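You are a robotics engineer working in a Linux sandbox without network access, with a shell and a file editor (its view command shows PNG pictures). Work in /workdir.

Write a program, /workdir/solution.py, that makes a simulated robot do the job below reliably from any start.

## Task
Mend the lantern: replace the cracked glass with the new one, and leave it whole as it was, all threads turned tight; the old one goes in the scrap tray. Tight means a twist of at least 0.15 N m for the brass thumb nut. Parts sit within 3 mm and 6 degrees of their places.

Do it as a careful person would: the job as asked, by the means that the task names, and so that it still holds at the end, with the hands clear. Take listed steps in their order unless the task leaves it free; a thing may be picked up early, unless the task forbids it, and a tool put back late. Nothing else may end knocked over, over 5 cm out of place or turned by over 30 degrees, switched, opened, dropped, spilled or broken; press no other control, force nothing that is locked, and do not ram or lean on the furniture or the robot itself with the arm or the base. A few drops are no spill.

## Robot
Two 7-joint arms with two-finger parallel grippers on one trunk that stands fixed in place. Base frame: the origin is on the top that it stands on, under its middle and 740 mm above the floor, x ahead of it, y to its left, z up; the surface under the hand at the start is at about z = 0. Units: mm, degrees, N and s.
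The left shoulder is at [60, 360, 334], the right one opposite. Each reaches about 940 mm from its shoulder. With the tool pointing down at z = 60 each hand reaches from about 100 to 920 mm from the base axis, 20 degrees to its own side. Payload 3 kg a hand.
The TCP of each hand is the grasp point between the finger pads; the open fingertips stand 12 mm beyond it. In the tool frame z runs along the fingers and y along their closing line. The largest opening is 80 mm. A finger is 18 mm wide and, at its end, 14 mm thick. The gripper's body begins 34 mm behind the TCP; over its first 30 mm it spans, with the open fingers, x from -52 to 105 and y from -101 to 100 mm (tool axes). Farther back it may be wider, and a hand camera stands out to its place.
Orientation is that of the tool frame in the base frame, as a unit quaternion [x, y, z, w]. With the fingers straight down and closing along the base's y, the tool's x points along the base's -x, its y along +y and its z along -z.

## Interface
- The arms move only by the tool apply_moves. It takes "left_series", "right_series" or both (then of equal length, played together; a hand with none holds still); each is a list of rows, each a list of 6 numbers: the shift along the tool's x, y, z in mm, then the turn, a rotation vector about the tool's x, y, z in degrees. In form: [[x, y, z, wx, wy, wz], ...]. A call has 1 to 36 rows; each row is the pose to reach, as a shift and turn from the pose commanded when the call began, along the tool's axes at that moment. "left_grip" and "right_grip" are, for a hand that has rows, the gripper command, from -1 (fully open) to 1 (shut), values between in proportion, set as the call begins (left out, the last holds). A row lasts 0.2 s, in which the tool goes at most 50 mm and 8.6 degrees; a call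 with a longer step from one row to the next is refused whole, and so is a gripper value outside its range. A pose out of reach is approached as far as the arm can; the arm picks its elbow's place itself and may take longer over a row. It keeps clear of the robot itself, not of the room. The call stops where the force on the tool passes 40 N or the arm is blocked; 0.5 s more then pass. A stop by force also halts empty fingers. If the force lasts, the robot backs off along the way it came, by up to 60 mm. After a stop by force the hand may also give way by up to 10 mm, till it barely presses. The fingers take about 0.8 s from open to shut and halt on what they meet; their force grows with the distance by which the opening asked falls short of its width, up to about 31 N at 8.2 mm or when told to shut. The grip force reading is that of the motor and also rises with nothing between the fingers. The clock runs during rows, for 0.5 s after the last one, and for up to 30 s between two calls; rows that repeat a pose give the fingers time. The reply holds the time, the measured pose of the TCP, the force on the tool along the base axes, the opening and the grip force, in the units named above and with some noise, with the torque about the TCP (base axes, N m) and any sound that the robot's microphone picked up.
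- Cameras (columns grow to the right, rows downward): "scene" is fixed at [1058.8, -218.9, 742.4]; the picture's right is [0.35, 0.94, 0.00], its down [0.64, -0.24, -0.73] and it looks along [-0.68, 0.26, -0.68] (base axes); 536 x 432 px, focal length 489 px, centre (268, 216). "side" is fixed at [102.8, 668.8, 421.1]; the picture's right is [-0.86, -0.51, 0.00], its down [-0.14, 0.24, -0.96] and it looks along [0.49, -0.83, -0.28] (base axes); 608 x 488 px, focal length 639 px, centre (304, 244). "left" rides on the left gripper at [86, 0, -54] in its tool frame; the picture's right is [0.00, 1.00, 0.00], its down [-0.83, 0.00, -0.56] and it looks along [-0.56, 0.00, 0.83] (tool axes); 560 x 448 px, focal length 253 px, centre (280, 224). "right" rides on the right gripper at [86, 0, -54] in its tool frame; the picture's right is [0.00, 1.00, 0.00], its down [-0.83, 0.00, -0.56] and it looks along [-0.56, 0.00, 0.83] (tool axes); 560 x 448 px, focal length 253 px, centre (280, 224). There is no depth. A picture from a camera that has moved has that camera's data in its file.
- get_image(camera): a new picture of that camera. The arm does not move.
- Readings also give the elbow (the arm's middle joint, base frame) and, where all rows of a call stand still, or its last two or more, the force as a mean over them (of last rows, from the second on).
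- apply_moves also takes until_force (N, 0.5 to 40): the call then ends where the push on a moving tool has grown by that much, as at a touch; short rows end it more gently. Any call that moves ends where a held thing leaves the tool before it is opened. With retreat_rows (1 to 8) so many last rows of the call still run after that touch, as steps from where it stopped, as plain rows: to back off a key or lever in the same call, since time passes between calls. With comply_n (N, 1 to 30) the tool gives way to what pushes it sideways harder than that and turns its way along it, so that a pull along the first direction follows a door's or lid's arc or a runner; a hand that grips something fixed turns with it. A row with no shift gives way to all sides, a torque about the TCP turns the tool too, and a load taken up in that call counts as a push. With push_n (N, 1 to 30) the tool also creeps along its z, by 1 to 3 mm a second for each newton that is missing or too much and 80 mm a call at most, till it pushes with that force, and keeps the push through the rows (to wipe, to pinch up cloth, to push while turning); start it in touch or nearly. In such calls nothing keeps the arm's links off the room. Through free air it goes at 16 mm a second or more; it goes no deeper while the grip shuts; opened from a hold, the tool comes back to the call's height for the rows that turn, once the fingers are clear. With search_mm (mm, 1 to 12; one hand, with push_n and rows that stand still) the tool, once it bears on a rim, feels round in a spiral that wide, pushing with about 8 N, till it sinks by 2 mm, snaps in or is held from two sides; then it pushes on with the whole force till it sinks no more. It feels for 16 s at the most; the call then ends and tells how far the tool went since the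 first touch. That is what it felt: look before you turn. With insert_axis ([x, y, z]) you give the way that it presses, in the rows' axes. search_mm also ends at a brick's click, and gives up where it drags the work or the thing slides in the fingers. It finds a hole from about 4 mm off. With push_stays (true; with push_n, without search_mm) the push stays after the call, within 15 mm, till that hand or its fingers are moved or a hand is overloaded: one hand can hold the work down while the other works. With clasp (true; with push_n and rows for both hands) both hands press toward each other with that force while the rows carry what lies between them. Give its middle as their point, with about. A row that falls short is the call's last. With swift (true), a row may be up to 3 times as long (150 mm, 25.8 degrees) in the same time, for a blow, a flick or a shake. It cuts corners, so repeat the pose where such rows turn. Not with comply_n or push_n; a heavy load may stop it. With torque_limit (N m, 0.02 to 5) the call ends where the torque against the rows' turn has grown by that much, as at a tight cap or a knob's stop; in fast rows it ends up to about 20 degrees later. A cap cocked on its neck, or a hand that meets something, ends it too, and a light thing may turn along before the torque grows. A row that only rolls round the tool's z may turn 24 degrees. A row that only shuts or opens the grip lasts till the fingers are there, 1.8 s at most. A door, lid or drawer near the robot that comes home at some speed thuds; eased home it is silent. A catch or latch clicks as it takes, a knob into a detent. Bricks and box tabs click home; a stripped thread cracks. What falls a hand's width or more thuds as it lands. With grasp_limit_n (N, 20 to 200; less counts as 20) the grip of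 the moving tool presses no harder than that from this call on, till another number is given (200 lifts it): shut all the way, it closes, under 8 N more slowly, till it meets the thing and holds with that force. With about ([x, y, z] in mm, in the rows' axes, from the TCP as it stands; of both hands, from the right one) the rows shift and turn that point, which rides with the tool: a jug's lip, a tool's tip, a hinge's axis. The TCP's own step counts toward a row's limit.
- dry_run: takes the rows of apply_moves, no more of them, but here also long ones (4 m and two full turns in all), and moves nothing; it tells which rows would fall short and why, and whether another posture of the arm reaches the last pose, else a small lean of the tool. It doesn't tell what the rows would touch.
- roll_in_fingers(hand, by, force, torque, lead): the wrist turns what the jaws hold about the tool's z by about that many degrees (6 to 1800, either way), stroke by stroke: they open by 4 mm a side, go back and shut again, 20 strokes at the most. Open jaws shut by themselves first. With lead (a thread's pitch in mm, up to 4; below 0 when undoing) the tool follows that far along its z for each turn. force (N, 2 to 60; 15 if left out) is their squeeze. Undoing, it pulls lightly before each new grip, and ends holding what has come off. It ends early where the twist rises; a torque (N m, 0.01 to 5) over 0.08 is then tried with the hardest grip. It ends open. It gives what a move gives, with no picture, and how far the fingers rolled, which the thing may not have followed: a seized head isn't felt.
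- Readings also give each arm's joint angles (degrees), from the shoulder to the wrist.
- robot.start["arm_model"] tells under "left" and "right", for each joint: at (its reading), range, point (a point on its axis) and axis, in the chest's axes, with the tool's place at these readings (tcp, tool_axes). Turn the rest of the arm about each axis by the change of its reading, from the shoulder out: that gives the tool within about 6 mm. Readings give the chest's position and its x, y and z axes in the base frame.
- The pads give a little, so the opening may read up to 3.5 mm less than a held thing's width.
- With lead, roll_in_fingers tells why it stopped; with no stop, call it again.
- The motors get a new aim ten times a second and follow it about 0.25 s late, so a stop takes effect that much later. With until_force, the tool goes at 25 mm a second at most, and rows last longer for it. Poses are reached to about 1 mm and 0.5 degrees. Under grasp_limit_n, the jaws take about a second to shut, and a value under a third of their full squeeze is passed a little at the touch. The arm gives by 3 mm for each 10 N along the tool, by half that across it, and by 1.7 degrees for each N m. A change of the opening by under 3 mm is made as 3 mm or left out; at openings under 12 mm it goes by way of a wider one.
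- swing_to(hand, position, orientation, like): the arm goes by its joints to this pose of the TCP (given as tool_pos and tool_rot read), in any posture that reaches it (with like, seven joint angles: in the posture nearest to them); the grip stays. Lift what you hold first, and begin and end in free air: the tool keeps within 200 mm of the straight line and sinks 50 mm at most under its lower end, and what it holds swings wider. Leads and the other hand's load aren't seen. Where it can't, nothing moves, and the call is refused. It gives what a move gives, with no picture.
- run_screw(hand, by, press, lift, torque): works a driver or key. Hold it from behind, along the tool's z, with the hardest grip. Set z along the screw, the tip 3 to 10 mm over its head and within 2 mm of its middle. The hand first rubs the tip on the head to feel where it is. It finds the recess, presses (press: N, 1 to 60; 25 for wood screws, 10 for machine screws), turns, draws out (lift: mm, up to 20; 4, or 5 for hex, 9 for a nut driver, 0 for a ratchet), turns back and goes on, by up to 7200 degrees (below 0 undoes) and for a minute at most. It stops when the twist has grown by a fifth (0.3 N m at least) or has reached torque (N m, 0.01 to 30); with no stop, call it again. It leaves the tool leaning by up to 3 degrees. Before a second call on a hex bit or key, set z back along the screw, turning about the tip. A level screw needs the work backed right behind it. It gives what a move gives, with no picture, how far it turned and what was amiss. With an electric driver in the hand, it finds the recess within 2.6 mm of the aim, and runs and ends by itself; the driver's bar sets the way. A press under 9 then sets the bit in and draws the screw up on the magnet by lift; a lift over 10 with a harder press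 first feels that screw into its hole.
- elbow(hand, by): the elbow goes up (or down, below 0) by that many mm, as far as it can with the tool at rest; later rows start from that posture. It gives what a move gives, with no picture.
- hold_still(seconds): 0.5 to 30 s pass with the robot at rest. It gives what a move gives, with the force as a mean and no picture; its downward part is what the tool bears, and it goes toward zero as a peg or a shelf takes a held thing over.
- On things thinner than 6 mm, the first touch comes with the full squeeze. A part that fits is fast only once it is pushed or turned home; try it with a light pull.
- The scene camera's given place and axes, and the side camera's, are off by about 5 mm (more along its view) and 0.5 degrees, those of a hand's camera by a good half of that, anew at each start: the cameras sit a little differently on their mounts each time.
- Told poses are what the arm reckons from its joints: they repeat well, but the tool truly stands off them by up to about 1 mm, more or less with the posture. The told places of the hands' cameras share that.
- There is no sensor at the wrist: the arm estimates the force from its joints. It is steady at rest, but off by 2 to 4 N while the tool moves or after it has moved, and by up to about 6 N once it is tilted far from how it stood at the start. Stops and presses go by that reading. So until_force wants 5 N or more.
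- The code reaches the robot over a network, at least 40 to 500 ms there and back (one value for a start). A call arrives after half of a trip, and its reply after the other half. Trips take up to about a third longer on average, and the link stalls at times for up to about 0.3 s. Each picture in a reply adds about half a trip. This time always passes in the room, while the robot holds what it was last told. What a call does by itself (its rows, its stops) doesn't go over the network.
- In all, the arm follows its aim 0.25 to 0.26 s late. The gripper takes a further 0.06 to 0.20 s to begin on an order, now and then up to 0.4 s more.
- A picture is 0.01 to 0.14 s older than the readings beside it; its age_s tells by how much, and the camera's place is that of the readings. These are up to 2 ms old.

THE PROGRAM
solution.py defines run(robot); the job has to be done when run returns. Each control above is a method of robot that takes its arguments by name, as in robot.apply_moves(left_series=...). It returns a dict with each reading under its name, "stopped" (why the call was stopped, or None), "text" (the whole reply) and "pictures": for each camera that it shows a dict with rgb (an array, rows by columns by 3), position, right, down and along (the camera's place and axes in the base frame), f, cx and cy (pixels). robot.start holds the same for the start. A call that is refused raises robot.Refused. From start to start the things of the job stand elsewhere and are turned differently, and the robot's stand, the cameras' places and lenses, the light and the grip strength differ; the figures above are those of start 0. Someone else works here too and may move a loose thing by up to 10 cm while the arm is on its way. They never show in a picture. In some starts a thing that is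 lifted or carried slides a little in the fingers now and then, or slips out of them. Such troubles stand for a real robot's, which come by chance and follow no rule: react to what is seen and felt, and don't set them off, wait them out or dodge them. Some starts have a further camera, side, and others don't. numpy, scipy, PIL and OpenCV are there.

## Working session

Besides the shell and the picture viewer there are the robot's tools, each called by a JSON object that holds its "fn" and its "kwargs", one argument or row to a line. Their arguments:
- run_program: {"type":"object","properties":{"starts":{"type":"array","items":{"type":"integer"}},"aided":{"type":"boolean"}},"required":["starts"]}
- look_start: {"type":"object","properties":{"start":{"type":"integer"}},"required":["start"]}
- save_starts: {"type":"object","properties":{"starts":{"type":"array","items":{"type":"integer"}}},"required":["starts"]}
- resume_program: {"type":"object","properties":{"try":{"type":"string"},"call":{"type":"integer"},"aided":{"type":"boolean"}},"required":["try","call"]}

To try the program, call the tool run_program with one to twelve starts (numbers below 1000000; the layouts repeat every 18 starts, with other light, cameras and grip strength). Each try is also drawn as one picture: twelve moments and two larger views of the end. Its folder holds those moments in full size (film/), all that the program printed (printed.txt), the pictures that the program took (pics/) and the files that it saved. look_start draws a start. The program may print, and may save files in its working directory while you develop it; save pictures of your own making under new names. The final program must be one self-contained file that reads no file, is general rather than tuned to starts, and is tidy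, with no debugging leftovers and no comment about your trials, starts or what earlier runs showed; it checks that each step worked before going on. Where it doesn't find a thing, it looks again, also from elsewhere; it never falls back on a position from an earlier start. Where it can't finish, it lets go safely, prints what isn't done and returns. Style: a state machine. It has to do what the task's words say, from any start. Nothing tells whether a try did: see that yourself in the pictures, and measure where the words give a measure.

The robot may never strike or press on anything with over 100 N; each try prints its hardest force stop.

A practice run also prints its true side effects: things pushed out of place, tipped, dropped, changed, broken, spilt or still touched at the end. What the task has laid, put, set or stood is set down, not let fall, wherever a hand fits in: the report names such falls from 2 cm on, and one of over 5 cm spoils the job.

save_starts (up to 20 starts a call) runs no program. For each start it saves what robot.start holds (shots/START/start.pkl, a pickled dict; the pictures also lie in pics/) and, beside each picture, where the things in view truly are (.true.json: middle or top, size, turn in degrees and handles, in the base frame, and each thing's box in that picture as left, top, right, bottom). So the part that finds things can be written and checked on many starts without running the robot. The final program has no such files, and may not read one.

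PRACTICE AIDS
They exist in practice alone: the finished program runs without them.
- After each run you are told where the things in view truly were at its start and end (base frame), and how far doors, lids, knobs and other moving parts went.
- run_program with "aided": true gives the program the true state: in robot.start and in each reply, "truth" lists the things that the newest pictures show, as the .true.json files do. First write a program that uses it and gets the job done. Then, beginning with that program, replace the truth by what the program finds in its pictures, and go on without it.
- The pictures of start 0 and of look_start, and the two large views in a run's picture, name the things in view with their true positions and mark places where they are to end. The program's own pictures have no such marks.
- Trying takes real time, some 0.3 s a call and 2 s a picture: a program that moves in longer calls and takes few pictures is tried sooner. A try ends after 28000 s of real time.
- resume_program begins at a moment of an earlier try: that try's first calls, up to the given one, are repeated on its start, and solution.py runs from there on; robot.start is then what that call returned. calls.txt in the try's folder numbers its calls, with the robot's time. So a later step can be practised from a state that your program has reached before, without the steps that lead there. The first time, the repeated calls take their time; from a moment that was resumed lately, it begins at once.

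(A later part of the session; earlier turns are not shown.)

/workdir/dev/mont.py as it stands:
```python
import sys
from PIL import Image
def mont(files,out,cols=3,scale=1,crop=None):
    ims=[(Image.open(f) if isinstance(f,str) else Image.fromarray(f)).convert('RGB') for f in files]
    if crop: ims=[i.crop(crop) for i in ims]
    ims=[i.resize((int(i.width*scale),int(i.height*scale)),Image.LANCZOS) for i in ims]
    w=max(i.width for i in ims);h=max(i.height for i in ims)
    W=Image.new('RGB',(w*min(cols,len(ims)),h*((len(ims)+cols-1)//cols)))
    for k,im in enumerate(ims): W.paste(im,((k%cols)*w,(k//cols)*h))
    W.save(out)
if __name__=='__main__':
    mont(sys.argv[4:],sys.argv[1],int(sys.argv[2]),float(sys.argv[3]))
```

```bash
cd /workdir; sed -n 1,340p dev/p4_job.py
```

```text
# ---------------------------------------------------------------------------------- the parts

class Where(Enum):
    LANTERN, HAND, TABLE, TRAY, LOST = range(5)


class Part:
    """A loose part.  tiers are its radii up to given heights; grip is the TCP's height over its underside."""

    def __init__(self, name, shape, finder, tiers, seat, grip, width, opening):
        self.name, self.shape, self.finder, self.tiers, self.seat = name, shape, finder, tiers, np.array(seat, float)
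        self.radius, self.height = tiers[0][0], tiers[-1][1]
        self.grip, self.width, self.opening = grip, width, opening
        self.where, self.pose, self.held, self.tight = Where.LANTERN, None, None, False

    def fits(self, opening):
        return abs(opening - self.width) < 4.5

    def blocks(self, place):
        return [post(place, radius, place[2] + top) for radius, top in self.tiers]


def make_nut(end):
    return Part("nut", NUT, find_nut, [(NUT_R, NUT_H)], (end * ROD_OFFSET, 0, NUT_SEAT), 15.0, 23.5, 44.0)


def make_roof():
    tiers = [(ROOF_R, ROOF_T), (35.0, 16.0), (CHIMNEY_R, CHIMNEY_TOP), (10.0, ROOF_H)]
    return Part("roof", ROOF, find_roof, tiers, (0, 0, COLLAR_TOP), 38.0, 27.7, 60.0)


def make_glass(name, finder):
    return Part(name, GLASS, finder, [(GLASS_R, GLASS_H)], (0, 0, FOOT_H), 97.0, 55.0, 80.0)


# ---------------------------------------------------------------------------------- the workplace

class Workplace:
    """The robot and what it knows of the table: where things are, how to see them and how to get there."""

    def __init__(self, robot):
        self.robot, self.readings = robot, dict(robot.start)
        self.arms = [Arm(robot, self.readings, side) for side in ("right", "left")]
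        self.fixed = {name: Camera() for name in ("scene", "side") if name in robot.start["pictures"]}
        self.main = self.arms[0]
        self.nuts, self.roof = [make_nut(1), make_nut(-1)], make_roof()
        self.old = make_glass("cracked glass", find_old_glass)
        self.new = make_glass("new glass", find_new_glass)
        self.new.where = Where.LOST
        self.parts = self.nuts + [self.roof, self.old, self.new]
        self.lantern = self.tray = self.leaflet = self.table = self.roof_spot = None

    def other(self, arm):
        return self.arms[1 - self.arms.index(arm)]

    def pose_of(self, part):
        if part.where is Where.LANTERN:
            return Pose.upright(self.lantern(part.seat), self.lantern.yaw)
        return part.pose

    def blocks(self, without=()):
        """All that a hand must keep clear of.  without names parts, "lantern" or "tray"."""
        blocks = [post((0, 0), 50.0, 900.0)] + [post(arm.shoulder, 85.0, 100.0) for arm in self.arms]
        if self.leaflet:
            blocks.append(Block(self.leaflet, LEAFLET_SIZE[0] / 2, LEAFLET_SIZE[1] / 2, 12.0, 10.0, LEAFLET_SIZE[2]))
        if self.tray and "tray" not in without:
            blocks.append(Block(self.tray, TRAY_SIZE[0] / 2, TRAY_SIZE[1] / 2, 5.0, TRAY_H, TRAY_H))
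        if self.lantern and "lantern" not in without:
            blocks += [post(self.lantern.place, radius, top)
                       for radius, top in ((FOOT_R, FOOT_H), (SEAT_R, SEAT_TOP), (CANDLE_R, CANDLE_TOP))]
            blocks += [post(self.lantern(nut.seat), COLLAR_R, ROD_TOP) for nut in self.nuts]
        for part in self.parts:
            inside = part.where is Where.LANTERN and ("lantern" in without or not self.lantern)
            if part not in without and not inside and part.where not in (Where.HAND, Where.LOST):
                blocks += part.blocks(self.pose_of(part).place)
        return blocks

    def room_for(self, radius, without):
        """A test of places: on the table, and with room for a thing of that radius."""
        blocks = self.blocks(without)

        def allowed(places):
            discs = np.c_[places, np.full(len(places), radius)][:, None]
            return (self.table.edge_distance(places) > 0) & (lift_needed(discs, blocks, 0.0) < 0)
        return allowed

    # ------------------------------------------------------------------ getting there

    def try_go(self, arm, choices, opening=None):
        """Moves to the first pose of the first choice (a list of poses) that the arm can do all of."""
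        blocks = self.blocks()
        for poses in choices:
            path = arm.plan(poses, blocks, arm.opening if opening is None else opening)
            if path:
                arm.play(path, opening)
                return poses
        return None

    def go(self, arm, choices, opening=None):
        """As try_go, but with the other arm making room, in one way after another."""
        other = self.other(arm)
        poses = self.try_go(arm, choices, opening) if other.parked else None
        for parking in other.parkings(choices[0][0].place) if choices and not poses else ():
            if not other.parked or length(other.parked.place - parking.place) > 30:
                self.park(other, parking)
                poses = self.try_go(arm, choices, opening)
            if poses:
                break
        if not poses:
            raise Trouble(f"the {arm.side} arm finds no way")
        return poses

    def park(self, arm, parking):
        """Parks an arm, once the other has backed away from its shoulder."""
        other = self.other(arm)
        if arm.polar(other.aim.place)[0] < 340:
            distance, toward = other.polar(other.aim.place)
            places = [at_height(other.shoulder + radius * heading(toward), other.aim.place[2])
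                      for radius in np.arange(distance, 300, -40)]
            self.try_go(other, [[Pose(place, other.aim.axes)] for place in places if arm.polar(place)[0] > 340])
        arm.park(parking)

    def yaws_at(self, arm, place):
        """All yaws of the hand at a place, the easiest first."""
        yaws = arm.polar(place)[1] + np.arange(-180.0, 180.0, 15.0)
        return sorted(yaws, key=lambda yaw: abs(wrap(yaw - arm.aim.yaw)) + abs(arm.roll(Pose.downward(place, yaw)) + 20))

    def clear_choices(self, arm, poses, opening, rise, blocks):
        """For those poses at which the hand is clear: the pose raised, and the pose.  The roomiest come first."""
        choices = []
        for margin in (22.0, 12.0, 5.0):
            clear = [pose for pose in poses if arm.spans(pose) and lift_needed(arm.discs(pose, opening), blocks, margin) < 0]
            poses = [pose for pose in poses if pose not in clear]
            for pose in clear:
                more = lift_needed(arm.discs(pose.raised(rise), opening), self.blocks(), 10.0)
                choices.append([pose.raised(rise + max(more, 0.0)), pose])
        return choices

    # ------------------------------------------------------------------ looking

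    def view(self, name, picture=None):
        """A view from a camera: a new one, or of a picture given."""
        picture = picture or self.robot.get_image(camera=name)["pictures"][name]
        limbs = [(np.zeros(3), 700 * UP, 45)] + [limb for arm in self.arms for limb in arm.limbs(arm.side != name)]
        for arm in self.arms:
            if arm.side == name:
                return View(picture, arm.camera, limbs, arm.pose, arm.opening)
        return View(picture, self.fixed[name], limbs)

    def look_round(self, arm, centre, stands, swings):
        """Views of a place from several sides.  stands are heights and distances to stand back, the best first."""
        views = []
        for swing in swings:
            yaws = arm.polar(centre)[1] + swing + np.array([0, -25, 25])
            choices = [[Pose.downward(at_height(centre, z) - back * heading(yaw), yaw)] for z, back in stands for yaw in yaws]
            if self.try_go(arm, choices, arm.WIDE):
                views.append(self.view(arm.side))
        return views

    def overview(self, arm, centre):
        return self.look_round(arm, centre, ((450, 120), (420, 220), (400, 0)), (0, -80, 80))

    def calibrate(self, arm, shape, pose, freedom, height, more_views=()):
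        """Learns how a hand's camera sits on its mount, from views round a thing; gives the thing's pose."""
        views = self.look_round(arm, pose.place, ((height, 0), (height + 50, 0), (height + 50, 90)), (70, 0, -70))
        result = fit(views + list(more_views), shape, pose, freedom, 12.0, arm.camera) if len(views) > 1 else None
        if not result or not result.good:
            raise Trouble(f"the {arm.side} camera could not be calibrated")
        return result.pose

    def lantern_shape(self):
        heights = [nut.seat[2] if nut.where is Where.LANTERN else None for nut in self.nuts]
        return lantern_shape(self.roof.where is Where.LANTERN, heights)

    def measure_lantern(self, view):
        """Brings the lantern's pose up to date, and gives how far it was off."""
        before = self.lantern
        result = fit([view], self.lantern_shape(), before, STANDING_TURNED)
        if not result.good:
            place = find_foot([view], before.place, 130.0)[0].place
            yaw = before.yaw + wrap(2 * (find_rod_line([view], place, THREAD_TOP) - before.yaw)) / 2
            result = fit([view], self.lantern_shape(), Pose.upright(place, yaw), STANDING_TURNED)
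        if not result.good:
            raise Trouble("the lantern is not in sight")
        self.lantern = result.pose
        return max(length(self.lantern(nut.seat) - before(nut.seat)) for nut in self.nuts)

    def find(self, part, views, centre, reach):
        """Looks for a part that stands on the table, and tells whether it is there."""
        pose, score = part.finder(views, centre, reach, self.room_for(part.radius - 10, [part]))
        near = [view for view in views if view.camera.calibrated]
        result = fit(near, part.shape, pose, STANDING_TURNED if part is self.roof else STANDING, 5.0)
        if score > 0 and result.good:
            turned = part.pose is not None and abs(wrap(result.pose.yaw - part.pose.yaw)) > 90
            part.pose, part.where = Pose.upright(result.pose.place, result.pose.yaw + 180 * turned), Where.TABLE
        return score > 0 and result.good

    def measure(self, arm, part):
        """Brings a part's pose up to date from where the hand is, and gives how far it was off."""
        view, before = self.view(arm.side), self.pose_of(part)
        if part.where is Where.LANTERN:
            return self.measure_lantern(view)
        if not self.find(part, [view], before.place, 12.0) and not self.find(part, [view], before.place, 130.0):
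            part.where = Where.LOST
            raise Trouble(f"the {part.name} is not where it was")
        return length(part.pose.place - before.place)

    def measure_load(self, arm, view):
        """Brings the pose of what a hand holds up to date."""
        part = arm.load
        freedom = (1, 6, 6, 6, 0.5, 6) if part is self.roof else (6, 0.5, 6, 0, 6, 0)
        result = fit([view], part.shape, view.tool * part.held, freedom, 5.0)
        if result.good:
            part.held = view.tool.inverse() * result.pose
        return result.good

    def find_tray(self, views, centre, reach):
        pose, score = find_tray(views, centre, reach, self.room_for(55.0, ["tray", self.old]))
        if score > 0.3:
            self.tray = pose
        return score > 0.3

    def free_spots(self, part, arms, blocks):
        """Places on bare table where a part can stand, in range of the given arms: the handiest first."""
        places = grid(self.lantern.place, 400.0, 12.0)
        to_edge = self.table.edge_distance(places) - part.radius
        fine = (to_edge > 25) & self.table.bare(places[:, None] + ring(part.radius + 8, 0, 12)).all(-1)
        discs = np.c_[places, np.full(len(places), part.radius)][:, None]
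        fine &= lift_needed(discs, blocks, 14.0) < 0
        cost = length(places - self.lantern.place) - 1.5 * to_edge.clip(0, 100) + 60 * (lift_needed(discs, blocks, 32.0) > 0)
        for arm in arms:
            distance = length(places - at_height(arm.shoulder, 0))
            fine &= (distance > 320) & (distance < 715)
        for arm in self.arms:
            fine &= length(places - at_height(arm.shoulder, 0)) > 270
        return places[fine][np.argsort(cost[fine])]


# ---------------------------------------------------------------------------------- the job

class State(Enum):
    """The states of the job; each value names the method that does the state's work."""
    SURVEY = "survey"
    UNSCREW = "unscrew"
    PICK_UP = "pick_up"
    PUT_ASIDE = "put_aside"
    SCRAP = "scrap"
    SEAT_GLASS = "seat_glass"
    SEAT_ROOF = "seat_roof"
    SET_NUT = "set_nut"
    TIGHTEN = "tighten"
    SEARCH = "search"
    INSPECT = "inspect"
    DONE = "done"


class Job(Workplace):
    """The state machine.  Each state checks its own work; the next follows from where the parts are."""
    MAX_TROUBLES, STROKE, STROKE_OPENING, TIGHT = 6, 35, 32.0, 0.2

    def __init__(self, robot):
        super().__init__(robot)
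        self.surveyed = self.inspected = False

    def next_state(self):
        """The state that is due, and the part that it works on."""
        if not self.surveyed:
            return State.SURVEY, None
        due = self.part_due()
        for arm in self.arms:
            part = arm.load
            if part is self.old and self.serves(arm, self.tray.place):
                return State.SCRAP, part
            if part and part is due and part is not self.old and arm is self.main and self.goes_in(part):
                return {self.new: State.SEAT_GLASS, self.roof: State.SEAT_ROOF}.get(part, State.SET_NUT), part
            if part:
                return State.PUT_ASIDE, part
        for part in self.parts:
            if part.where is Where.LOST:
                return State.SEARCH, part
        if due is None:
            return (State.DONE if self.inspected else State.INSPECT), None
        if due in self.nuts and due.where is Where.LANTERN:
            return (State.TIGHTEN if self.goes_in(due) else State.UNSCREW), due
        return State.PICK_UP, due

    def goes_in(self, part):
        """Whether a part's way is into the lantern, and not out of it."""
        return part is self.new or (part is not self.old and self.new.where is Where.LANTERN)

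    def part_due(self):
        if self.new.where is not Where.LANTERN:
            due = [part for part in self.nuts + [self.roof] if part.where is Where.LANTERN]
        else:
            due = []
        due += [self.old] if self.old.where is not Where.TRAY else []
        due += [part for part in (self.new, self.roof) if part.where is not Where.LANTERN]
        due += [nut for nut in self.nuts if not nut.tight]
        return due[0] if due else None

    def run(self):
        troubles = Counter()
        state, part = self.next_state()
        while state is not State.DONE:
            try:
                getattr(self, state.value)(part)
            except Trouble as trouble:
                print(f"{state.name}: {trouble}")
                troubles[state, part] += 1
                self.recover()
                if troubles[state, part] >= self.MAX_TROUBLES:
                    return self.give_up()
            state, part = self.next_state()
        print("The lantern is mended, and the cracked glass is in the tray.")

    @staticmethod
    def serves(arm, place):
        return arm.spans(Pose.downward(at_height(place, 100), arm.polar(place)[1])) and arm.polar(place)[0] < 750

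    # ------------------------------------------------------------------ looking the job over

    def survey(self, _):
        fixed = [self.view(name) for name in self.fixed]
        pose, score = find_lantern(fixed + [self.view(arm.side) for arm in self.arms])
        centre = pose.place if score > 0.35 else WORK_CENTRE
        self.main = min(self.arms, key=lambda arm: not self.serves(arm, centre))
        arm, other = self.main, self.other(self.main)
        self.park(other, other.parkings(centre)[0])
        views = self.overview(arm, centre)
        pose, score = find_lantern(views)
        if score < 0.35:
            raise Trouble("the lantern is not in sight")
        arm.camera.wood = np.median([view.wood for view in views], axis=0)
        self.lantern = Pose.upright(pose.place, find_rod_line(views, pose.place, NUT_SEAT + NUT_H))
        self.table = TableMap(views + fixed, pose.place)
        leaflet, score = find_leaflet(views + fixed, pose)
        self.leaflet = leaflet if score > 0.2 else None
        self.lantern = self.calibrate(arm, self.lantern_shape(), self.lantern, STANDING_TURNED, 240.0, views)
```

```bash
cd /workdir; sed -n 340,680p dev/p4_job.py; cat dev/p9_dev.py dev/build.py dev/sh.py dev/vw.py
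```

```text
        self.lantern = self.calibrate(arm, self.lantern_shape(), self.lantern, STANDING_TURNED, 240.0, views)
        if not self.find_tray(views + fixed, pose.place, 450.0):
            raise Trouble("the tray is not in sight")
        self.find(self.new, views, pose.place, 450.0)
        self.surveyed = True

    def search(self, part):
        centre = part.pose.place if part.pose else self.lantern.place
        arm = self.main
        views = self.overview(arm, centre)
        if not self.find(part, views, centre, 450.0):
            raise Trouble(f"the {part.name} is not in sight")

    # ------------------------------------------------------------------ picking up and setting down

    def grasp_yaws(self, arm, part):
        pose = self.pose_of(part)
        yaws = self.yaws_at(arm, pose.place)
        if part is self.roof:
            return sorted(pose.yaw + np.array([90.0, -90.0]), key=lambda yaw: abs(arm.roll(Pose.downward(pose.place, yaw)) + 45))
        return self.between_rods(arm) if part.where is Where.LANTERN else yaws

    def between_rods(self, arm):
        """Yaws at which the fingers go down beside the glass and clear of the rods."""
        yaws = [self.lantern.yaw + end + swing for swing in (22, -22, 10, -10, 0) for end in (0, 180)]
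        return sorted(yaws, key=lambda yaw: abs(arm.roll(Pose.downward(self.lantern.place, yaw)) + 45) > 140)

    def take(self, arm, part, pose):
        """Notes that the hand holds a part that stands at the pose."""
        if not part.fits(arm.opening):
            raise Trouble(f"the fingers missed the {part.name}")
        yaw = pose.yaw if part is self.roof else arm.pose.yaw
        part.held = arm.pose.inverse() * Pose.upright(pose.place, yaw)
        part.pose, part.where, arm.load = pose, Where.HAND, part

    def let_go(self, arm, where, rise=None):
        """Opens the hand and lifts it clear of the part."""
        part, arm.load = arm.load, None
        pose = arm.pose * part.held
        part.pose, part.where = Pose.upright(at_height(pose.place, TRAY_FLOOR * (where is Where.TRAY)), pose.yaw), where
        arm.grip(min(part.opening, part.width + 20))
        if rise != 0:
            arm.move(arm.aim.raised(part.height - part.grip + 60), 12.0)

    def pick_up(self, part):
        goal = self.tray if part is self.old else self.lantern
        arm = min([self.main, self.other(self.main)],
                  key=lambda arm: (not self.serves(arm, self.pose_of(part).place), not self.serves(arm, goal.place)))
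        if part.where is Where.LANTERN:
            arm = self.main
        if not arm.camera.calibrated:
            self.park(self.other(arm), self.other(arm).parkings(part.pose.place)[0])
            part.pose = self.calibrate(arm, part.shape, part.pose, (2, 2, 0, 0, 0, 0), part.height + 110)
        for _ in range(3):
            place = self.pose_of(part).place + part.grip * UP
            blocks = self.blocks([part, "lantern"] if part.where is Where.LANTERN else [part])
            poses = [Pose.downward(place, yaw) for yaw in self.grasp_yaws(arm, part)]
            yaw = self.go(arm, self.clear_choices(arm, poses, part.opening, 75.0, blocks), part.opening)[0].yaw
            if self.measure(arm, part) < 6.0:
                break
        else:
            raise Trouble(f"the {part.name} does not stay put")
        pose = self.pose_of(part)
        if part is self.roof:
            yaw = pose.yaw + 90 * np.sign(wrap(yaw - pose.yaw))
        arm.settle(Pose.downward(pose.place + (part.height + 22) * UP, yaw))
        if arm.feel(part.grip - part.height - 22, 5.0, 7.0):
            raise Trouble(f"the hand met something on its way down to the {part.name}")
        if self.measure(arm, part) > 4.0:
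            raise Trouble(f"the {part.name} has moved")
        pose = self.pose_of(part)
        arm.settle(Pose.downward(pose.place + part.grip * UP, yaw))
        arm.grip(0.0)
        inside = part.where is Where.LANTERN
        self.take(arm, part, pose)
        rise = (CANDLE_TOP + 10 - FOOT_H if part is self.old else 26.0) if inside else 16.0
        if arm.feel(rise, 5.0, 12.0):
            arm.feel(pose.place[2] + part.grip - arm.pose.place[2], 3.0)
            self.let_go(arm, Where.LANTERN if inside else Where.TABLE)
            raise Trouble(f"the {part.name} sticks")
        self.measure_load(arm, self.view(arm.side))

    @staticmethod
    def holding_at(arm, place, yaw):
        """The pose of a hand with the given yaw in which its load stands upright at a place."""
        pose = Pose.upright(place) * arm.load.held.inverse()
        return Pose.upright(place, yaw - pose.yaw) * arm.load.held.inverse()

    @staticmethod
    def underside(arm):
        return (arm.pose * arm.load.held).place

    def lower(self, arm, z, slack=5.0):
        """Lowers the load till it bears on something, and gives how far over the height z that is."""
        gap = self.underside(arm)[2] - z
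        touched = gap > slack + 4 and arm.feel(slack + 3 - gap, 5.0, 7.0)
        if not touched and not arm.feel(z - slack - self.underside(arm)[2], 1.2, 6.0):
            return -slack
        return self.underside(arm)[2] - z

    def set_down(self, arm, place, where):
        part = arm.load
        self.measure_load(arm, self.view(arm.side))
        arm.move(self.holding_at(arm, at_height(place, self.underside(arm)[2]), arm.aim.yaw))
        if abs(self.lower(arm, place[2], 8.0)) > 7.5:
            raise Trouble(f"the {part.name} does not come to stand")
        self.let_go(arm, where)

    def put_aside(self, part):
        arm = next(arm for arm in self.arms if arm.load is part)
        arms = self.arms if part in (self.old, self.new) and (part is self.old or arm is not self.main) else [arm]
        blocks = self.blocks() + [post(self.tray.place, 45.0, TRAY_FLOOR + GLASS_H)]
        if part in self.nuts and self.roof.where is Where.LANTERN:
            keep_free = [post(place, ROOF_R + 10, 5.0) for place in self.free_spots(self.roof, arms, blocks)[:1]]
        else:
            keep_free = []
        choices = []
        for place in self.free_spots(part, arms, blocks + keep_free)[:400]:
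            poses = [self.holding_at(arm, place, yaw) for yaw in self.yaws_at(arm, place)]
            clear = [pose for pose in poses if arm.spans(pose) and lift_needed(arm.discs(pose, part.opening), blocks, 20.0) < 0]
            choices += [[pose.raised(25.0), pose] for pose in clear[:2] if len(clear) > 2]
            if len(choices) > 12:
                break
        pose = self.go(arm, choices)[1]
        self.set_down(arm, (pose * part.held).place, Where.TABLE)
        self.measure(arm, part)

    def scrap(self, part):
        arm = next(arm for arm in self.arms if arm.load is part)
        for _ in range(3):
            place = at_height(self.tray.place, TRAY_FLOOR)
            poses = [self.holding_at(arm, place, yaw) for yaw in self.yaws_at(arm, place)]
            self.go(arm, self.clear_choices(arm, poses, arm.WIDE, TRAY_H + 15, self.blocks(["tray"])))
            if not self.find_tray([self.view(arm.side)], place, 130.0):
                raise Trouble("the tray is not in sight")
            if length(self.tray.place[:2] - place[:2]) < 15:
                break
        self.set_down(arm, at_height(self.tray.place, TRAY_FLOOR), Where.TRAY)

    # ------------------------------------------------------------------ fitting parts into the lantern

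    def seat(self, arm, place, yaw, over, tolerance):
        """Lowers the load onto a place from a height over it, and tells whether it went home."""
        arm.settle(self.holding_at(arm, place + over * UP, yaw))
        return abs(self.lower(arm, place[2])) < tolerance

    def seat_glass(self, part):
        arm, over = self.main, CANDLE_TOP + 12 - FOOT_H
        poses = [self.holding_at(arm, self.lantern(part.seat), yaw) for yaw in self.between_rods(arm)]
        yaw = self.go(arm, [[pose.raised(over), pose] for pose in poses])[0].yaw
        view = self.view(arm.side)
        self.measure_load(arm, view)
        if self.measure_lantern(view) > 6.0:
            raise Trouble("the lantern has moved")
        if not self.seat(arm, self.lantern(part.seat), yaw, over, 2.5):
            raise Trouble("the glass does not go into its seat")
        self.let_go(arm, Where.LANTERN)
        self.measure_lantern(self.view(arm.side))

    def seat_roof(self, part):
        arm, over = self.main, ROD_TOP + 8 - COLLAR_TOP
        self.measure_load(arm, self.view(arm.side))
        poses = [Pose.upright(self.lantern(part.seat), self.lantern.yaw + end) * part.held.inverse() for end in (0, 180)]
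        pose = self.go(arm, [[pose.raised(over + 15), pose] for pose in poses])[0]
        end = 180.0 * (abs(wrap((pose * part.held).yaw - self.lantern.yaw)) > 90)
        if self.try_go(arm, [[pose.shifted(back * heading(pose.yaw) + 10 * UP)] for back in (95, 75)]):
            if self.measure_lantern(self.view(arm.side)) > 6.0:
                raise Trouble("the lantern has moved")
            self.go(arm, [[pose]])
        self.measure_load(arm, self.view(arm.side))
        yaw = (Pose.upright(np.zeros(3), self.lantern.yaw + end) * part.held.inverse()).yaw
        if not self.seat(arm, self.lantern(part.seat), yaw, over, 2.0):
            raise Trouble("the roof does not go onto the rods")
        self.let_go(arm, Where.LANTERN)

    # ------------------------------------------------------------------ the nuts

    def go_over_rod(self, nut, rise, opening=None):
        """Takes the hand over a nut's rod, and gives the least and greatest yaw that it can roll to there.

        The camera stays on the outside: so the hand's body passes beside the chimney's ring.
        """
        arm, rod = self.main, self.lantern(nut.seat)
        place, middle = rod + nut.grip * UP, float(bearing(self.lantern.place - rod))
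        yaws = [middle + swing for swing in range(-self.STROKE, self.STROKE + 1, 5)
                if arm.spans(Pose.downward(place, middle + swing))]
        ranges = [(low, high) for low in yaws[::2] for high in yaws[::-2] if high - low >= 25]
        ranges.sort(key=lambda ends: ends[0] - ends[1])
        choices = [[Pose.downward(place + rise * UP, low), Pose.downward(place, low), Pose.downward(place, (low + high) / 2),
                    Pose.downward(place, high), Pose.downward(place + rise * UP, high)] for low, high in ranges]
        return ranges[choices.index(self.go(arm, choices, opening))]

    def two_views(self, yaw):
        """A view from where the hand is, and one after it has rolled to a yaw."""
        arm = self.main
        first = self.view(arm.side)
        arm.play(arm.rolled(yaw) + arm.rolled(yaw)[-1:])
        return [first, self.view(arm.side)]

    def centre_on(self, nut, yaw):
        """Measures a nut on its rod while the open hand rolls to a yaw; gives where its underside is."""
        result = fit(self.two_views(yaw), NUT, self.pose_of(nut), SCREWED, 6.0)
        if not result.good:
            raise Trouble("the nut is not on its rod")
        nut.seat[2] = np.clip(result.pose.place[2], NUT_SEAT, THREAD_TOP)
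        shift = at_height(result.pose.place - self.lantern(nut.seat), 0)
        self.lantern = self.lantern.shifted(shift)
        if length(shift) > 5.0:
            raise Trouble("the lantern has moved")
        return self.lantern(nut.seat)

    def reach_round(self, nut, tighten):
        """Brings the open fingers down round a nut; gives the yaws at which strokes begin and end."""
        arm = self.main
        low, high = self.go_over_rod(nut, 65.0, self.STROKE_OPENING + 6)
        if self.measure_lantern(self.view(arm.side)) > 5.0:
            low, high = self.go_over_rod(nut, 65.0)
        begin, end = (high, low) if tighten else (low, high)
        arm.settle(Pose.downward(self.lantern(nut.seat) + (nut.grip + 28) * UP, end))
        place = self.centre_on(nut, begin)
        arm.settle(Pose.downward(place + (nut.grip + 16) * UP, begin))
        if arm.feel(-16.0, 3.0, 7.0):
            raise Trouble("the hand met something on its way down to the nut")
        return begin, end

    def turn_nut(self, nut, end, sink=0.0):
        """Shuts the fingers on a nut and rolls them to a yaw."""
        arm = self.main
        lead_in = [arm.aim] + [arm.aim.raised(-sink)] * bool(sink)
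        arm.play(lead_in + [pose.raised(-sink) for pose in arm.rolled(end)], 0.0)
        if not nut.fits(arm.opening):
            raise Trouble("the fingers missed the nut")

    def roll_back(self, begin, rise=0.0):
        arm = self.main
        lead_in = [arm.aim] + [arm.aim.raised(rise)] * bool(rise)
        arm.play(lead_in + [pose.raised(rise) for pose in arm.rolled(begin)], self.STROKE_OPENING)

    def regrip(self, nut, begin):
        """Opens, rolls back, and centres the hand on the nut again."""
        arm = self.main
        arm.grip(self.STROKE_OPENING)
        arm.settle(Pose.downward(self.centre_on(nut, begin) + nut.grip * UP, begin))

    def comes_off(self):
        """Pulls lightly at the nut in the fingers: they rise only with a nut that is free."""
        arm, start = self.main, self.main.aim
        height = arm.pose.place[2]
        arm.move(start.raised(2.5))
        if arm.pose.place[2] - height > 1.4 and not arm.feel(18.0, 2.5, 7.0):
            return True
        arm.move(start)
        return False

    def unscrew(self, nut):
        arm = self.main
        begin, end = self.reach_round(nut, tighten=False)
        for _ in range(16):
            self.turn_nut(nut, end)
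            for _ in range(int(270 / abs(end - begin))):
                self.roll_back(begin)
                self.turn_nut(nut, end)
            grip = arm.pose
            if nut.seat[2] > THREAD_TOP - 2.0 and self.comes_off():
                self.take(arm, nut, Pose.upright(self.lantern(nut.seat) + arm.pose.place - grip.place))
                self.measure_load(arm, self.view(arm.side))
                return
            self.regrip(nut, begin)
        raise Trouble("the nut does not come off")

    def set_nut(self, nut):
        arm = self.main
        nut.seat[2] = THREAD_TOP
        low, high = self.go_over_rod(nut, 60.0)
        if self.measure_lantern(self.view(arm.side)) > 5.0:
            low, high = self.go_over_rod(nut, 60.0)
        arm.settle(self.holding_at(arm, at_height(self.lantern(nut.seat), ROD_TOP + 20), low))
        views = self.two_views(high)
        tip = fit(views, ROD_TIP, Pose.upright(at_height(self.lantern(nut.seat), 0)), STANDING, 4.0)
        if not tip.good or not self.measure_load(arm, views[1]):
            raise Trouble("the nut or its rod is not to be seen")
        self.lantern = self.lantern.shifted(at_height(tip.pose.place - self.lantern(nut.seat), 0))
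        if not self.seat(arm, self.lantern(nut.seat), high, ROD_TOP + 3 - THREAD_TOP, 2.0):
            raise Trouble("the nut does not go onto its rod")
        self.let_go(arm, Where.LANTERN)

    def tighten(self, nut):
        arm = self.main
        begin, end = self.reach_round(nut, tighten=True)
        firm = 0
        for _ in range(16):
            for stroke in range(int(270 / abs(end - begin)) + 1):
                if stroke:
                    self.roll_back(begin, 0.6)
                self.turn_nut(nut, end, 0.6)
                firm = firm + 1 if arm.reading("wrist_torque")[2] > self.TIGHT else 0
                if firm >= 2:
                    break
            self.regrip(nut, begin)
            if firm >= 2 and nut.seat[2] < NUT_SEAT + 1.0:
                nut.seat[2], nut.tight = NUT_SEAT, True
                arm.move(arm.aim.raised(70.0), 12.0)
                return
        raise Trouble("the nut does not get tight")

    # ------------------------------------------------------------------ ending

    def inspect(self, _):
        self.overview(self.main, self.lantern.place)
        self.inspected = True

    def recover(self):
        """Takes stock of the hands after a trouble, and lifts them out of it."""
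        for arm in self.arms:
            if arm.parked:
                continue
            if arm.load and not arm.load.fits(arm.opening):
                arm.load.pose, arm.load.where = Pose.upright(at_height(arm.pose.place, 0)), Where.LOST
                arm.load = None
            try:
                arm.aim = arm.pose
                if not arm.load and arm.opening < 40:
                    arm.grip(arm.opening + 10)
                rise = lift_needed(arm.discs(arm.aim, arm.opening), self.blocks(), arm.MARGIN)
                arm.feel(float(np.clip(rise, 10.0, 150.0)), 5.0, 15.0)
            except Trouble as trouble:
                print(f"RECOVER: {trouble}")

    def give_up(self):
        print("Not done.")


def run(robot):
    Job(robot).run()


# ===== development wrapper (never part of the final program)
import pickle, time as _time, traceback
np.set_printoptions(precision=1, suppress=True, linewidth=250)
_LOG = open('dev.txt', 'w'); _J = [None]; _N = [0]; _VIEWS = []
def log(*a):
    j = _J[0]; print(f"[{_N[0]} t{j.readings['time_s'] if j else 0}]", *a, file=_LOG, flush=True)
def truth(*names):
    t = _J[0].readings.get('truth') or []
    return ' | '.join(f"{x['name'][-9:]} {x.get('centre')} y{x.get('yaw')} t{x.get('tilt')}" for x in t if any(n in x['name'] for n in names))
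class _R:
    def __init__(s, r): s.r = r; s.start = r.start; s.Refused = r.Refused; s.dry = 0
    def __getattr__(s, name):
        def f(**k):
            if name == 'dry_run': s.dry += 1
            try: r = getattr(s.r, name)(**k)
            except s.r.Refused as e:
                _N[0] += 1; log('REFUSED', name, e); raise
            _N[0] += 1
            if name == 'dry_run' and 'every row' not in r['text']: log('   dry', r['text'][:170].replace('\n', ' '))
            if name == 'get_image' and 'truth' in r: _J[0].readings['truth'] = r['truth']
            if name in ('apply_moves', 'swing_to'):
                h = k.get('hand') or ('left' if 'left_series' in k else 'right')
                P = Pose(r[h+'_tool_pos'], Rotation.from_quat(r[h+'_tool_rot']).as_matrix())
                o = {a: b for a, b in k.items() if 'series' not in a and name != 'swing_to'}
                log('   ', h[0], len(k.get(h+'_series', [])), o or '', P.place, f"y{P.yaw:.1f} tilt{180-P.tilt:.1f} F{r[h+'_contact_force']} Tz{r[h+'_wrist_torque'][2]} w{r[h+'_grip_width']} g{r[h+'_grasp_force']}", r['stopped'] or '', [l for l in r['text'].split('\n') if 'sound' in l.lower() or 'heard' in l.lower() or 'out of reach' in l] or '')
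            return r
        return f
_fit = fit
def fit(views, shape, pose, freedom, reach=8.0, camera=None):
    r = _fit(views, shape, pose, freedom, reach, camera)
    name = [k for k, v in globals().items() if v is shape and k.isupper()] or ['LANTERN']
    log('  fit', name[0], [getattr(v, 'n', -1) for v in views], r.pose.place, f"y{r.pose.yaw:.1f} t{r.pose.tilt:.1f} d{r.pose.place-pose.place} s{r.support:.2f}", 'ok' if r.good else 'BAD', camera.mount if camera else '',
        truth({'NUT': 'nut', 'ROOF': 'roof', 'GLASS': 'glass', 'LANTERN': 'foot', 'ROD_TIP': 'foot'}.get(name[0], '?')))
    return r
_view = Workplace.view
def view(self, name, picture=None):
    v = _view(self, name, picture); v.n = len(_VIEWS)
    _VIEWS.append(dict(n=v.n, call=_N[0], cam=name, jpg=cv2.imencode('.png', v.rgb.astype('u1'))[1], told=(v.told.place, v.told.axes), f=v.focal, c=v.centre, mount=v.camera.mount.copy(), wood=v.camera.wood, limbs=v.limbs,
                       tool=v.tool and (v.tool.place, v.tool.axes), opening=v.opening, truth=self.readings.get('truth'), state=getattr(self, 'now', None)))
    return v
Workplace.view = view
_next = Job.next_state
def next_state(self):
    s, p = _next(self); self.now = (s.name, p and p.name)
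    log('STATE', s.name, p and p.name, 'dry', self.robot.dry, f'real {_time.time()-self.t0:.0f}')
    snap = {k: v for k, v in self.__dict__.items() if k not in ('robot', 'readings')}
    try:
        for a in self.arms: a.robot = a.readings = None
        _SNAPS[_N[0]] = _dump(snap)
    finally:
        for a in self.arms: a.robot, a.readings = self.robot, self.readings
    if STOP_AT and s.name == STOP_AT: return State.DONE, None
    return s, p
Job.next_state = next_state
_SNAPS = {}
def _dump(o):
    import io
    class P(pickle.Pickler):
        def persistent_id(s, x):
            for k, v in globals().items():
                if v is x and (isinstance(x, (type, Shape)) or callable(x)) and getattr(x, '__module__', __name__) == __name__ and not k.startswith('_'): return k
    b = io.BytesIO(); P(b).dump(o); return b.getvalue()
def _load(b):
    import io
    class U(pickle.Unpickler):
        def persistent_load(s, k): return globals()[k]
    return U(io.BytesIO(b)).load()
_print = print
def print(*a, **k):
    if 'file' not in k: log('PRINT', *a)
    _print(*a, **k)
def run(robot):
    r = _R(robot)
    if RESUME:
        _N[0] = RESUME[0]; j = Job.__new__(Job); j.__dict__.update(_load(RESUME[1]))
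        j.robot, j.readings = r, dict(robot.start)
        for a in j.arms: a.robot, a.readings = r, j.readings
    else: j = Job(r)
    j.t0 = _time.time(); _J[0] = j
    try:
        if 'experiment' in globals(): experiment(j)
        else: j.run()
    except Exception:
        log(traceback.format_exc()); _print(traceback.format_exc()[-600:])
    finally:
        pickle.dump(_VIEWS, open('views.pkl', 'wb')); pickle.dump(_SNAPS, open('snaps.pkl', 'wb'))
"""build.py final | dev [stop=STATE] [resume=TRY:CALL] [exp=file]"""
import sys,glob,pickle
src=''.join(open(f).read() for f in sorted(glob.glob('/workdir/dev/p[0-8]_*.py')))
if sys.argv[1]!='final':
    o=dict(a.split('=') for a in sys.argv[2:]); R=None
    if 'resume' in o:
        t,c=o['resume'].split(':'); R=(int(c),pickle.load(open(f'/workdir/runs/{t}/snaps.pkl','rb'))[int(c)])
    src+=open('/workdir/dev/p9_dev.py').read()+f"\nSTOP_AT={o.get('stop')!r}\nRESUME={R!r}\n"+(open(o['exp']).read() if 'exp' in o else '')
compile(src,'s','exec'); open('/workdir/solution.py','w').write(src); print(len(src.split('\n')),'lines')
"""sh.py RUN [pattern] : condensed log"""
import sys,re,glob
for d in sorted(glob.glob(f'/workdir/runs/{sys.argv[1]}*'),key=lambda d:int(d.split('start')[-1])):
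    L=open(d+'/dev.txt').read().split('\n'); print('==',d.split('/')[-1])
    out=[]
    for l in L:
        m=re.match(r'\[(\d+) t([\d.]+)\] (STATE|PRINT|REFUSED) (.*)',l)
        if m and m[3]=='STATE': out.append(f"{m[4].split(' dry')[0].replace(' None','').lower()}@{m[1]}")
        elif m: out.append(f"\n   !!{m[1]} {m[4][:110]}\n  ")
        elif 'Error' in l: out.append('\n   '+l[:200])
    print('  ',' '.join(out),L[-2][:14])
import sys,pickle,glob; sys.path.insert(0,'/workdir/dev')
from mont import *
exec(''.join(open(f).read() for f in sorted(glob.glob('/workdir/dev/p[0-8]_*.py'))))
np.set_printoptions(precision=1,suppress=True,linewidth=200)
def views(run): return pickle.load(open(f'/workdir/runs/{run}/views.pkl','rb'))
def mkv(d):
    cam=Camera(); cam.mount=d['mount']; cam.wood=d['wood']; cam.calibrated=bool(np.any(d['mount']))
    a=d['told'][1]; pic=dict(rgb=cv2.imdecode(d['jpg'],1),right=a[:,0],down=a[:,1],along=a[:,2],position=d['told'][0],f=d['f'],cx=d['c'][0]+.5,cy=d['c'][1]+.5)
    v=View(pic,cam,d['limbs'],d['tool'] and Pose(*d['tool']),d['opening']); v.d=d; return v
def tr(d,name): return [x for x in d['truth'] or [] if x['name']==name]
def draw(v,shape=None,pose=None,k=2,reach=2.0,box=None):
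    im=cv2.resize((v.rgb*(0.6+0.4*v.map('open')[...,None])).astype('u1'),None,fx=k,fy=k,interpolation=cv2.INTER_CUBIC)
    if shape:
        e=find_edges(v,shape,pose,None,reach)
        if e:
            P=v.project(pose(e[0])); ok=e[3]&(abs(((P-e[1])*e[2]).sum(-1))<e[4])
            for p,q,o,f in zip(P,e[1],ok,e[3]):
                cv2.circle(im,tuple(((p+.5)*k).astype(int)),1,(0,255,0) if o else (255,0,0) if f else (0,0,255),-1)
    return im if box is None else im[box[1]*k:box[3]*k,box[0]*k:box[2]*k]
```

```bash
cd /workdir; cat dev/mont.py; grep -n "fit " runs/013_start0/dev.txt | cut -c1-260 | tail -32
```

```text
import sys
from PIL import Image
def mont(files,out,cols=3,scale=1,crop=None):
    ims=[(Image.open(f) if isinstance(f,str) else Image.fromarray(f)).convert('RGB') for f in files]
    if crop: ims=[i.crop(crop) for i in ims]
    ims=[i.resize((int(i.width*scale),int(i.height*scale)),Image.LANCZOS) for i in ims]
    w=max(i.width for i in ims);h=max(i.height for i in ims)
    W=Image.new('RGB',(w*min(cols,len(ims)),h*((len(ims)+cols-1)//cols)))
    for k,im in enumerate(ims): W.paste(im,((k%cols)*w,(k//cols)*h))
    W.save(out)
if __name__=='__main__':
    mont(sys.argv[4:],sys.argv[1],int(sys.argv[2]),float(sys.argv[3]))
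309:[338 t455.2]   fit LANTERN [53] [393.7 -38.5   0. ] y-220.4 t0.0 d[ 0.5 -0.4  0. ] s0.84 ok  tern foot [393.0, -39.0, 71.0] y139.0 t0
315:[344 t461.8]   fit ROOF [54] [393.  -39.  154.5] y-221.3 t0.1 d[-0.5 -1.  -0. ] s0.94 ok  tern roof [393.0, -39.0, 187.0] y139.0 t0
318:[347 t467.5]   fit ROOF [55] [353.6 137.6  24.9] y-209.2 t0.0 d[-0.1  0.5  0.1] s0.96 ok  tern roof [353.0, 137.0, 58.0] y151.0 t0
324:[353 t476.4]   fit ROOF [56] [353.6 137.    0. ] y53.9 t0.0 d[11.8  3.7  0. ] s0.82 ok  tern roof [354.0, 137.0, 33.0] y151.0 t0
327:[356 t481.1]   fit LANTERN [57] [393.6 -38.4   0. ] y-220.9 t0.0 d[-0.1  0.1  0. ] s0.74 ok  tern foot [393.0, -39.0, 71.0] y139.0 t0
332:[361 t486.9]   fit LANTERN [58] [393.5 -38.6   0. ] y-220.6 t0.0 d[-0.1 -0.1  0. ] s0.49 BAD  tern foot [393.0, -39.0, 71.0] y139.0 t0
333:[361 t486.9]   fit LANTERN [58] [393.4 -38.5   0. ] y-220.6 t0.0 d[3.9 3.9 0. ] s0.51 ok  tern foot [393.0, -39.0, 71.0] y139.0 t0
339:[367 t495.2]   fit OLD_GLASS [59] [393.7 -38.9  86.9] y-198.2 t1.8 d[-0.2 -0.   0.7] s0.69 ok  ked glass [394.0, -39.0, 142.0] y139.0 t1
342:[371 t501.7]   fit OLD_GLASS [61] [ 622.9 -149.8   53.3] y-264.5 t0.2 d[-0.   0.3  0.1] s0.66 ok  ked glass [622.0, -149.0, 108.0] y73.0 t2
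350:[379 t516.9]   fit NEW_GLASS [62] [233.2  78.1   0. ] y0.0 t0.0 d[-0.2 -0.1  0. ] s0.40 ok  glass [233.0, 79.0, 55.0] y7.0 t0 | ked glass [626.0, -148.0, 59.0] y73.0 t0
355:[384 t522.6]   fit NEW_GLASS [63] [233.9  78.3   0. ] y0.0 t0.0 d[ 0.7 -0.8  0. ] s0.21 BAD  glass [233.0, 79.0, 55.0] y7.0 t0 | ked glass [626.0, -148.0, 59.0] y73.0 t0
356:[384 t522.6]   fit NEW_GLASS [63] [233.9  78.3   0. ] y0.0 t0.0 d[ 0.7 -0.8  0. ] s0.21 BAD  glass [233.0, 79.0, 55.0] y7.0 t0 | ked glass [626.0, -148.0, 59.0] y73.0 t0
363:[394 t538.8]   fit NEW_GLASS [64, 65, 66] [233.2  78.3   0. ] y0.0 t0.0 d[0.  0.2 0. ] s0.39 ok  glass [233.0, 79.0, 55.0] y7.0 t0 | ked glass [626.0, -148.0, 59.0] y73.0 t0
366:[397 t543.5]   fit NEW_GLASS [67] [233.2  77.9   0. ] y0.0 t0.0 d[-0.  -0.4  0. ] s0.40 ok  glass [233.0, 79.0, 55.0] y7.0 t0 | ked glass [626.0, -148.0, 59.0] y73.0 t0
371:[402 t549.2]   fit NEW_GLASS [68] [234.   78.3   0. ] y0.0 t0.0 d[ 0.8 -0.7  0. ] s0.27 BAD  glass [233.0, 79.0, 55.0] y7.0 t0 | ked glass [626.0, -148.0, 59.0] y73.0 t0
372:[402 t549.2]   fit NEW_GLASS [68] [234.   78.3   0. ] y0.0 t0.0 d[ 0.8 -0.7  0. ] s0.27 BAD  glass [233.0, 79.0, 55.0] y7.0 t0 | ked glass [626.0, -148.0, 59.0] y73.0 t0
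379:[412 t565.2]   fit NEW_GLASS [69, 70, 71] [233.2  78.3   0. ] y0.0 t0.0 d[0.  0.4 0. ] s0.40 ok  glass [233.0, 79.0, 55.0] y7.0 t0 | ked glass [626.0, -148.0, 59.0] y73.0 t0
382:[415 t570.0]   fit NEW_GLASS [72] [233.3  77.7   0. ] y0.0 t0.0 d[-0.9 -0.6  0. ] s0.39 ok  glass [233.0, 79.0, 55.0] y7.0 t0 | ked glass [626.0, -148.0, 59.0] y73.0 t0
387:[420 t575.8]   fit NEW_GLASS [73] [234.  78.   0.] y0.0 t0.0 d[ 0.7 -0.7  0. ] s0.21 BAD  glass [233.0, 79.0, 55.0] y7.0 t0 | ked glass [626.0, -148.0, 59.0] y73.0 t0
388:[420 t575.8]   fit NEW_GLASS [73] [234.  78.   0.] y0.0 t0.0 d[ 0.7 -0.7  0. ] s0.21 BAD  glass [233.0, 79.0, 55.0] y7.0 t0 | ked glass [626.0, -148.0, 59.0] y73.0 t0
395:[430 t591.7]   fit NEW_GLASS [74, 75, 76] [233.2  78.1   0. ] y0.0 t0.0 d[-0.1  0.4  0. ] s0.41 ok  glass [233.0, 79.0, 55.0] y7.0 t0 | ked glass [626.0, -148.0, 59.0] y73.0 t0
398:[433 t596.7]   fit NEW_GLASS [77] [233.4  77.7   0. ] y0.0 t0.0 d[-0.8 -0.4  0. ] s0.45 ok  glass [233.0, 79.0, 55.0] y7.0 t0 | ked glass [626.0, -148.0, 59.0] y73.0 t0
403:[438 t602.5]   fit NEW_GLASS [78] [233.6  77.6   0. ] y0.0 t0.0 d[ 0.2 -1.1  0. ] s0.24 BAD  glass [233.0, 79.0, 55.0] y7.0 t0 | ked glass [626.0, -148.0, 59.0] y73.0 t0
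404:[438 t602.5]   fit NEW_GLASS [78] [233.6  77.6   0. ] y0.0 t0.0 d[ 0.2 -1.1  0. ] s0.24 BAD  glass [233.0, 79.0, 55.0] y7.0 t0 | ked glass [626.0, -148.0, 59.0] y73.0 t0
411:[448 t618.5]   fit NEW_GLASS [79, 80, 81] [232.9  78.    0. ] y0.0 t0.0 d[-0.5  0.3  0. ] s0.41 ok  glass [233.0, 79.0, 55.0] y7.0 t0 | ked glass [626.0, -148.0, 59.0] y73.0 t0
414:[451 t623.3]   fit NEW_GLASS [82] [233.4  77.6   0. ] y0.0 t0.0 d[-0.5 -0.5  0. ] s0.51 ok  glass [233.0, 79.0, 55.0] y7.0 t0 | ked glass [626.0, -148.0, 59.0] y73.0 t0
419:[456 t629.2]   fit NEW_GLASS [83] [233.6  77.1   0. ] y0.0 t0.0 d[ 0.1 -1.4  0. ] s0.26 BAD  glass [233.0, 79.0, 55.0] y7.0 t0 | ked glass [626.0, -148.0, 59.0] y73.0 t0
420:[456 t629.2]   fit NEW_GLASS [83] [233.6  77.1   0. ] y0.0 t0.0 d[ 0.1 -1.4  0. ] s0.26 BAD  glass [233.0, 79.0, 55.0] y7.0 t0 | ked glass [626.0, -148.0, 59.0] y73.0 t0
427:[466 t645.2]   fit NEW_GLASS [84, 85, 86] [233.1  78.2   0. ] y0.0 t0.0 d[-0.4  0.6  0. ] s0.40 ok  glass [233.0, 79.0, 55.0] y7.0 t0 | ked glass [626.0, -148.0, 59.0] y73.0 t0
430:[469 t649.9]   fit NEW_GLASS [87] [233.3  77.8   0. ] y0.0 t0.0 d[ 0.3 -0.4  0. ] s0.47 ok  glass [233.0, 79.0, 55.0] y7.0 t0 | ked glass [626.0, -148.0, 59.0] y73.0 t0
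435:[474 t655.7]   fit NEW_GLASS [88] [233.9  77.5   0. ] y0.0 t0.0 d[ 0.5 -1.2  0. ] s0.25 BAD  glass [233.0, 79.0, 55.0] y7.0 t0 | ked glass [626.0, -148.0, 59.0] y73.0 t0
436:[474 t655.7]   fit NEW_GLASS [88] [233.9  77.5   0. ] y0.0 t0.0 d[ 0.5 -1.2  0. ] s0.25 BAD  glass [233.0, 79.0, 55.0] y7.0 t0 | ked glass [626.0, -148.0, 59.0] y73.0 t0
```

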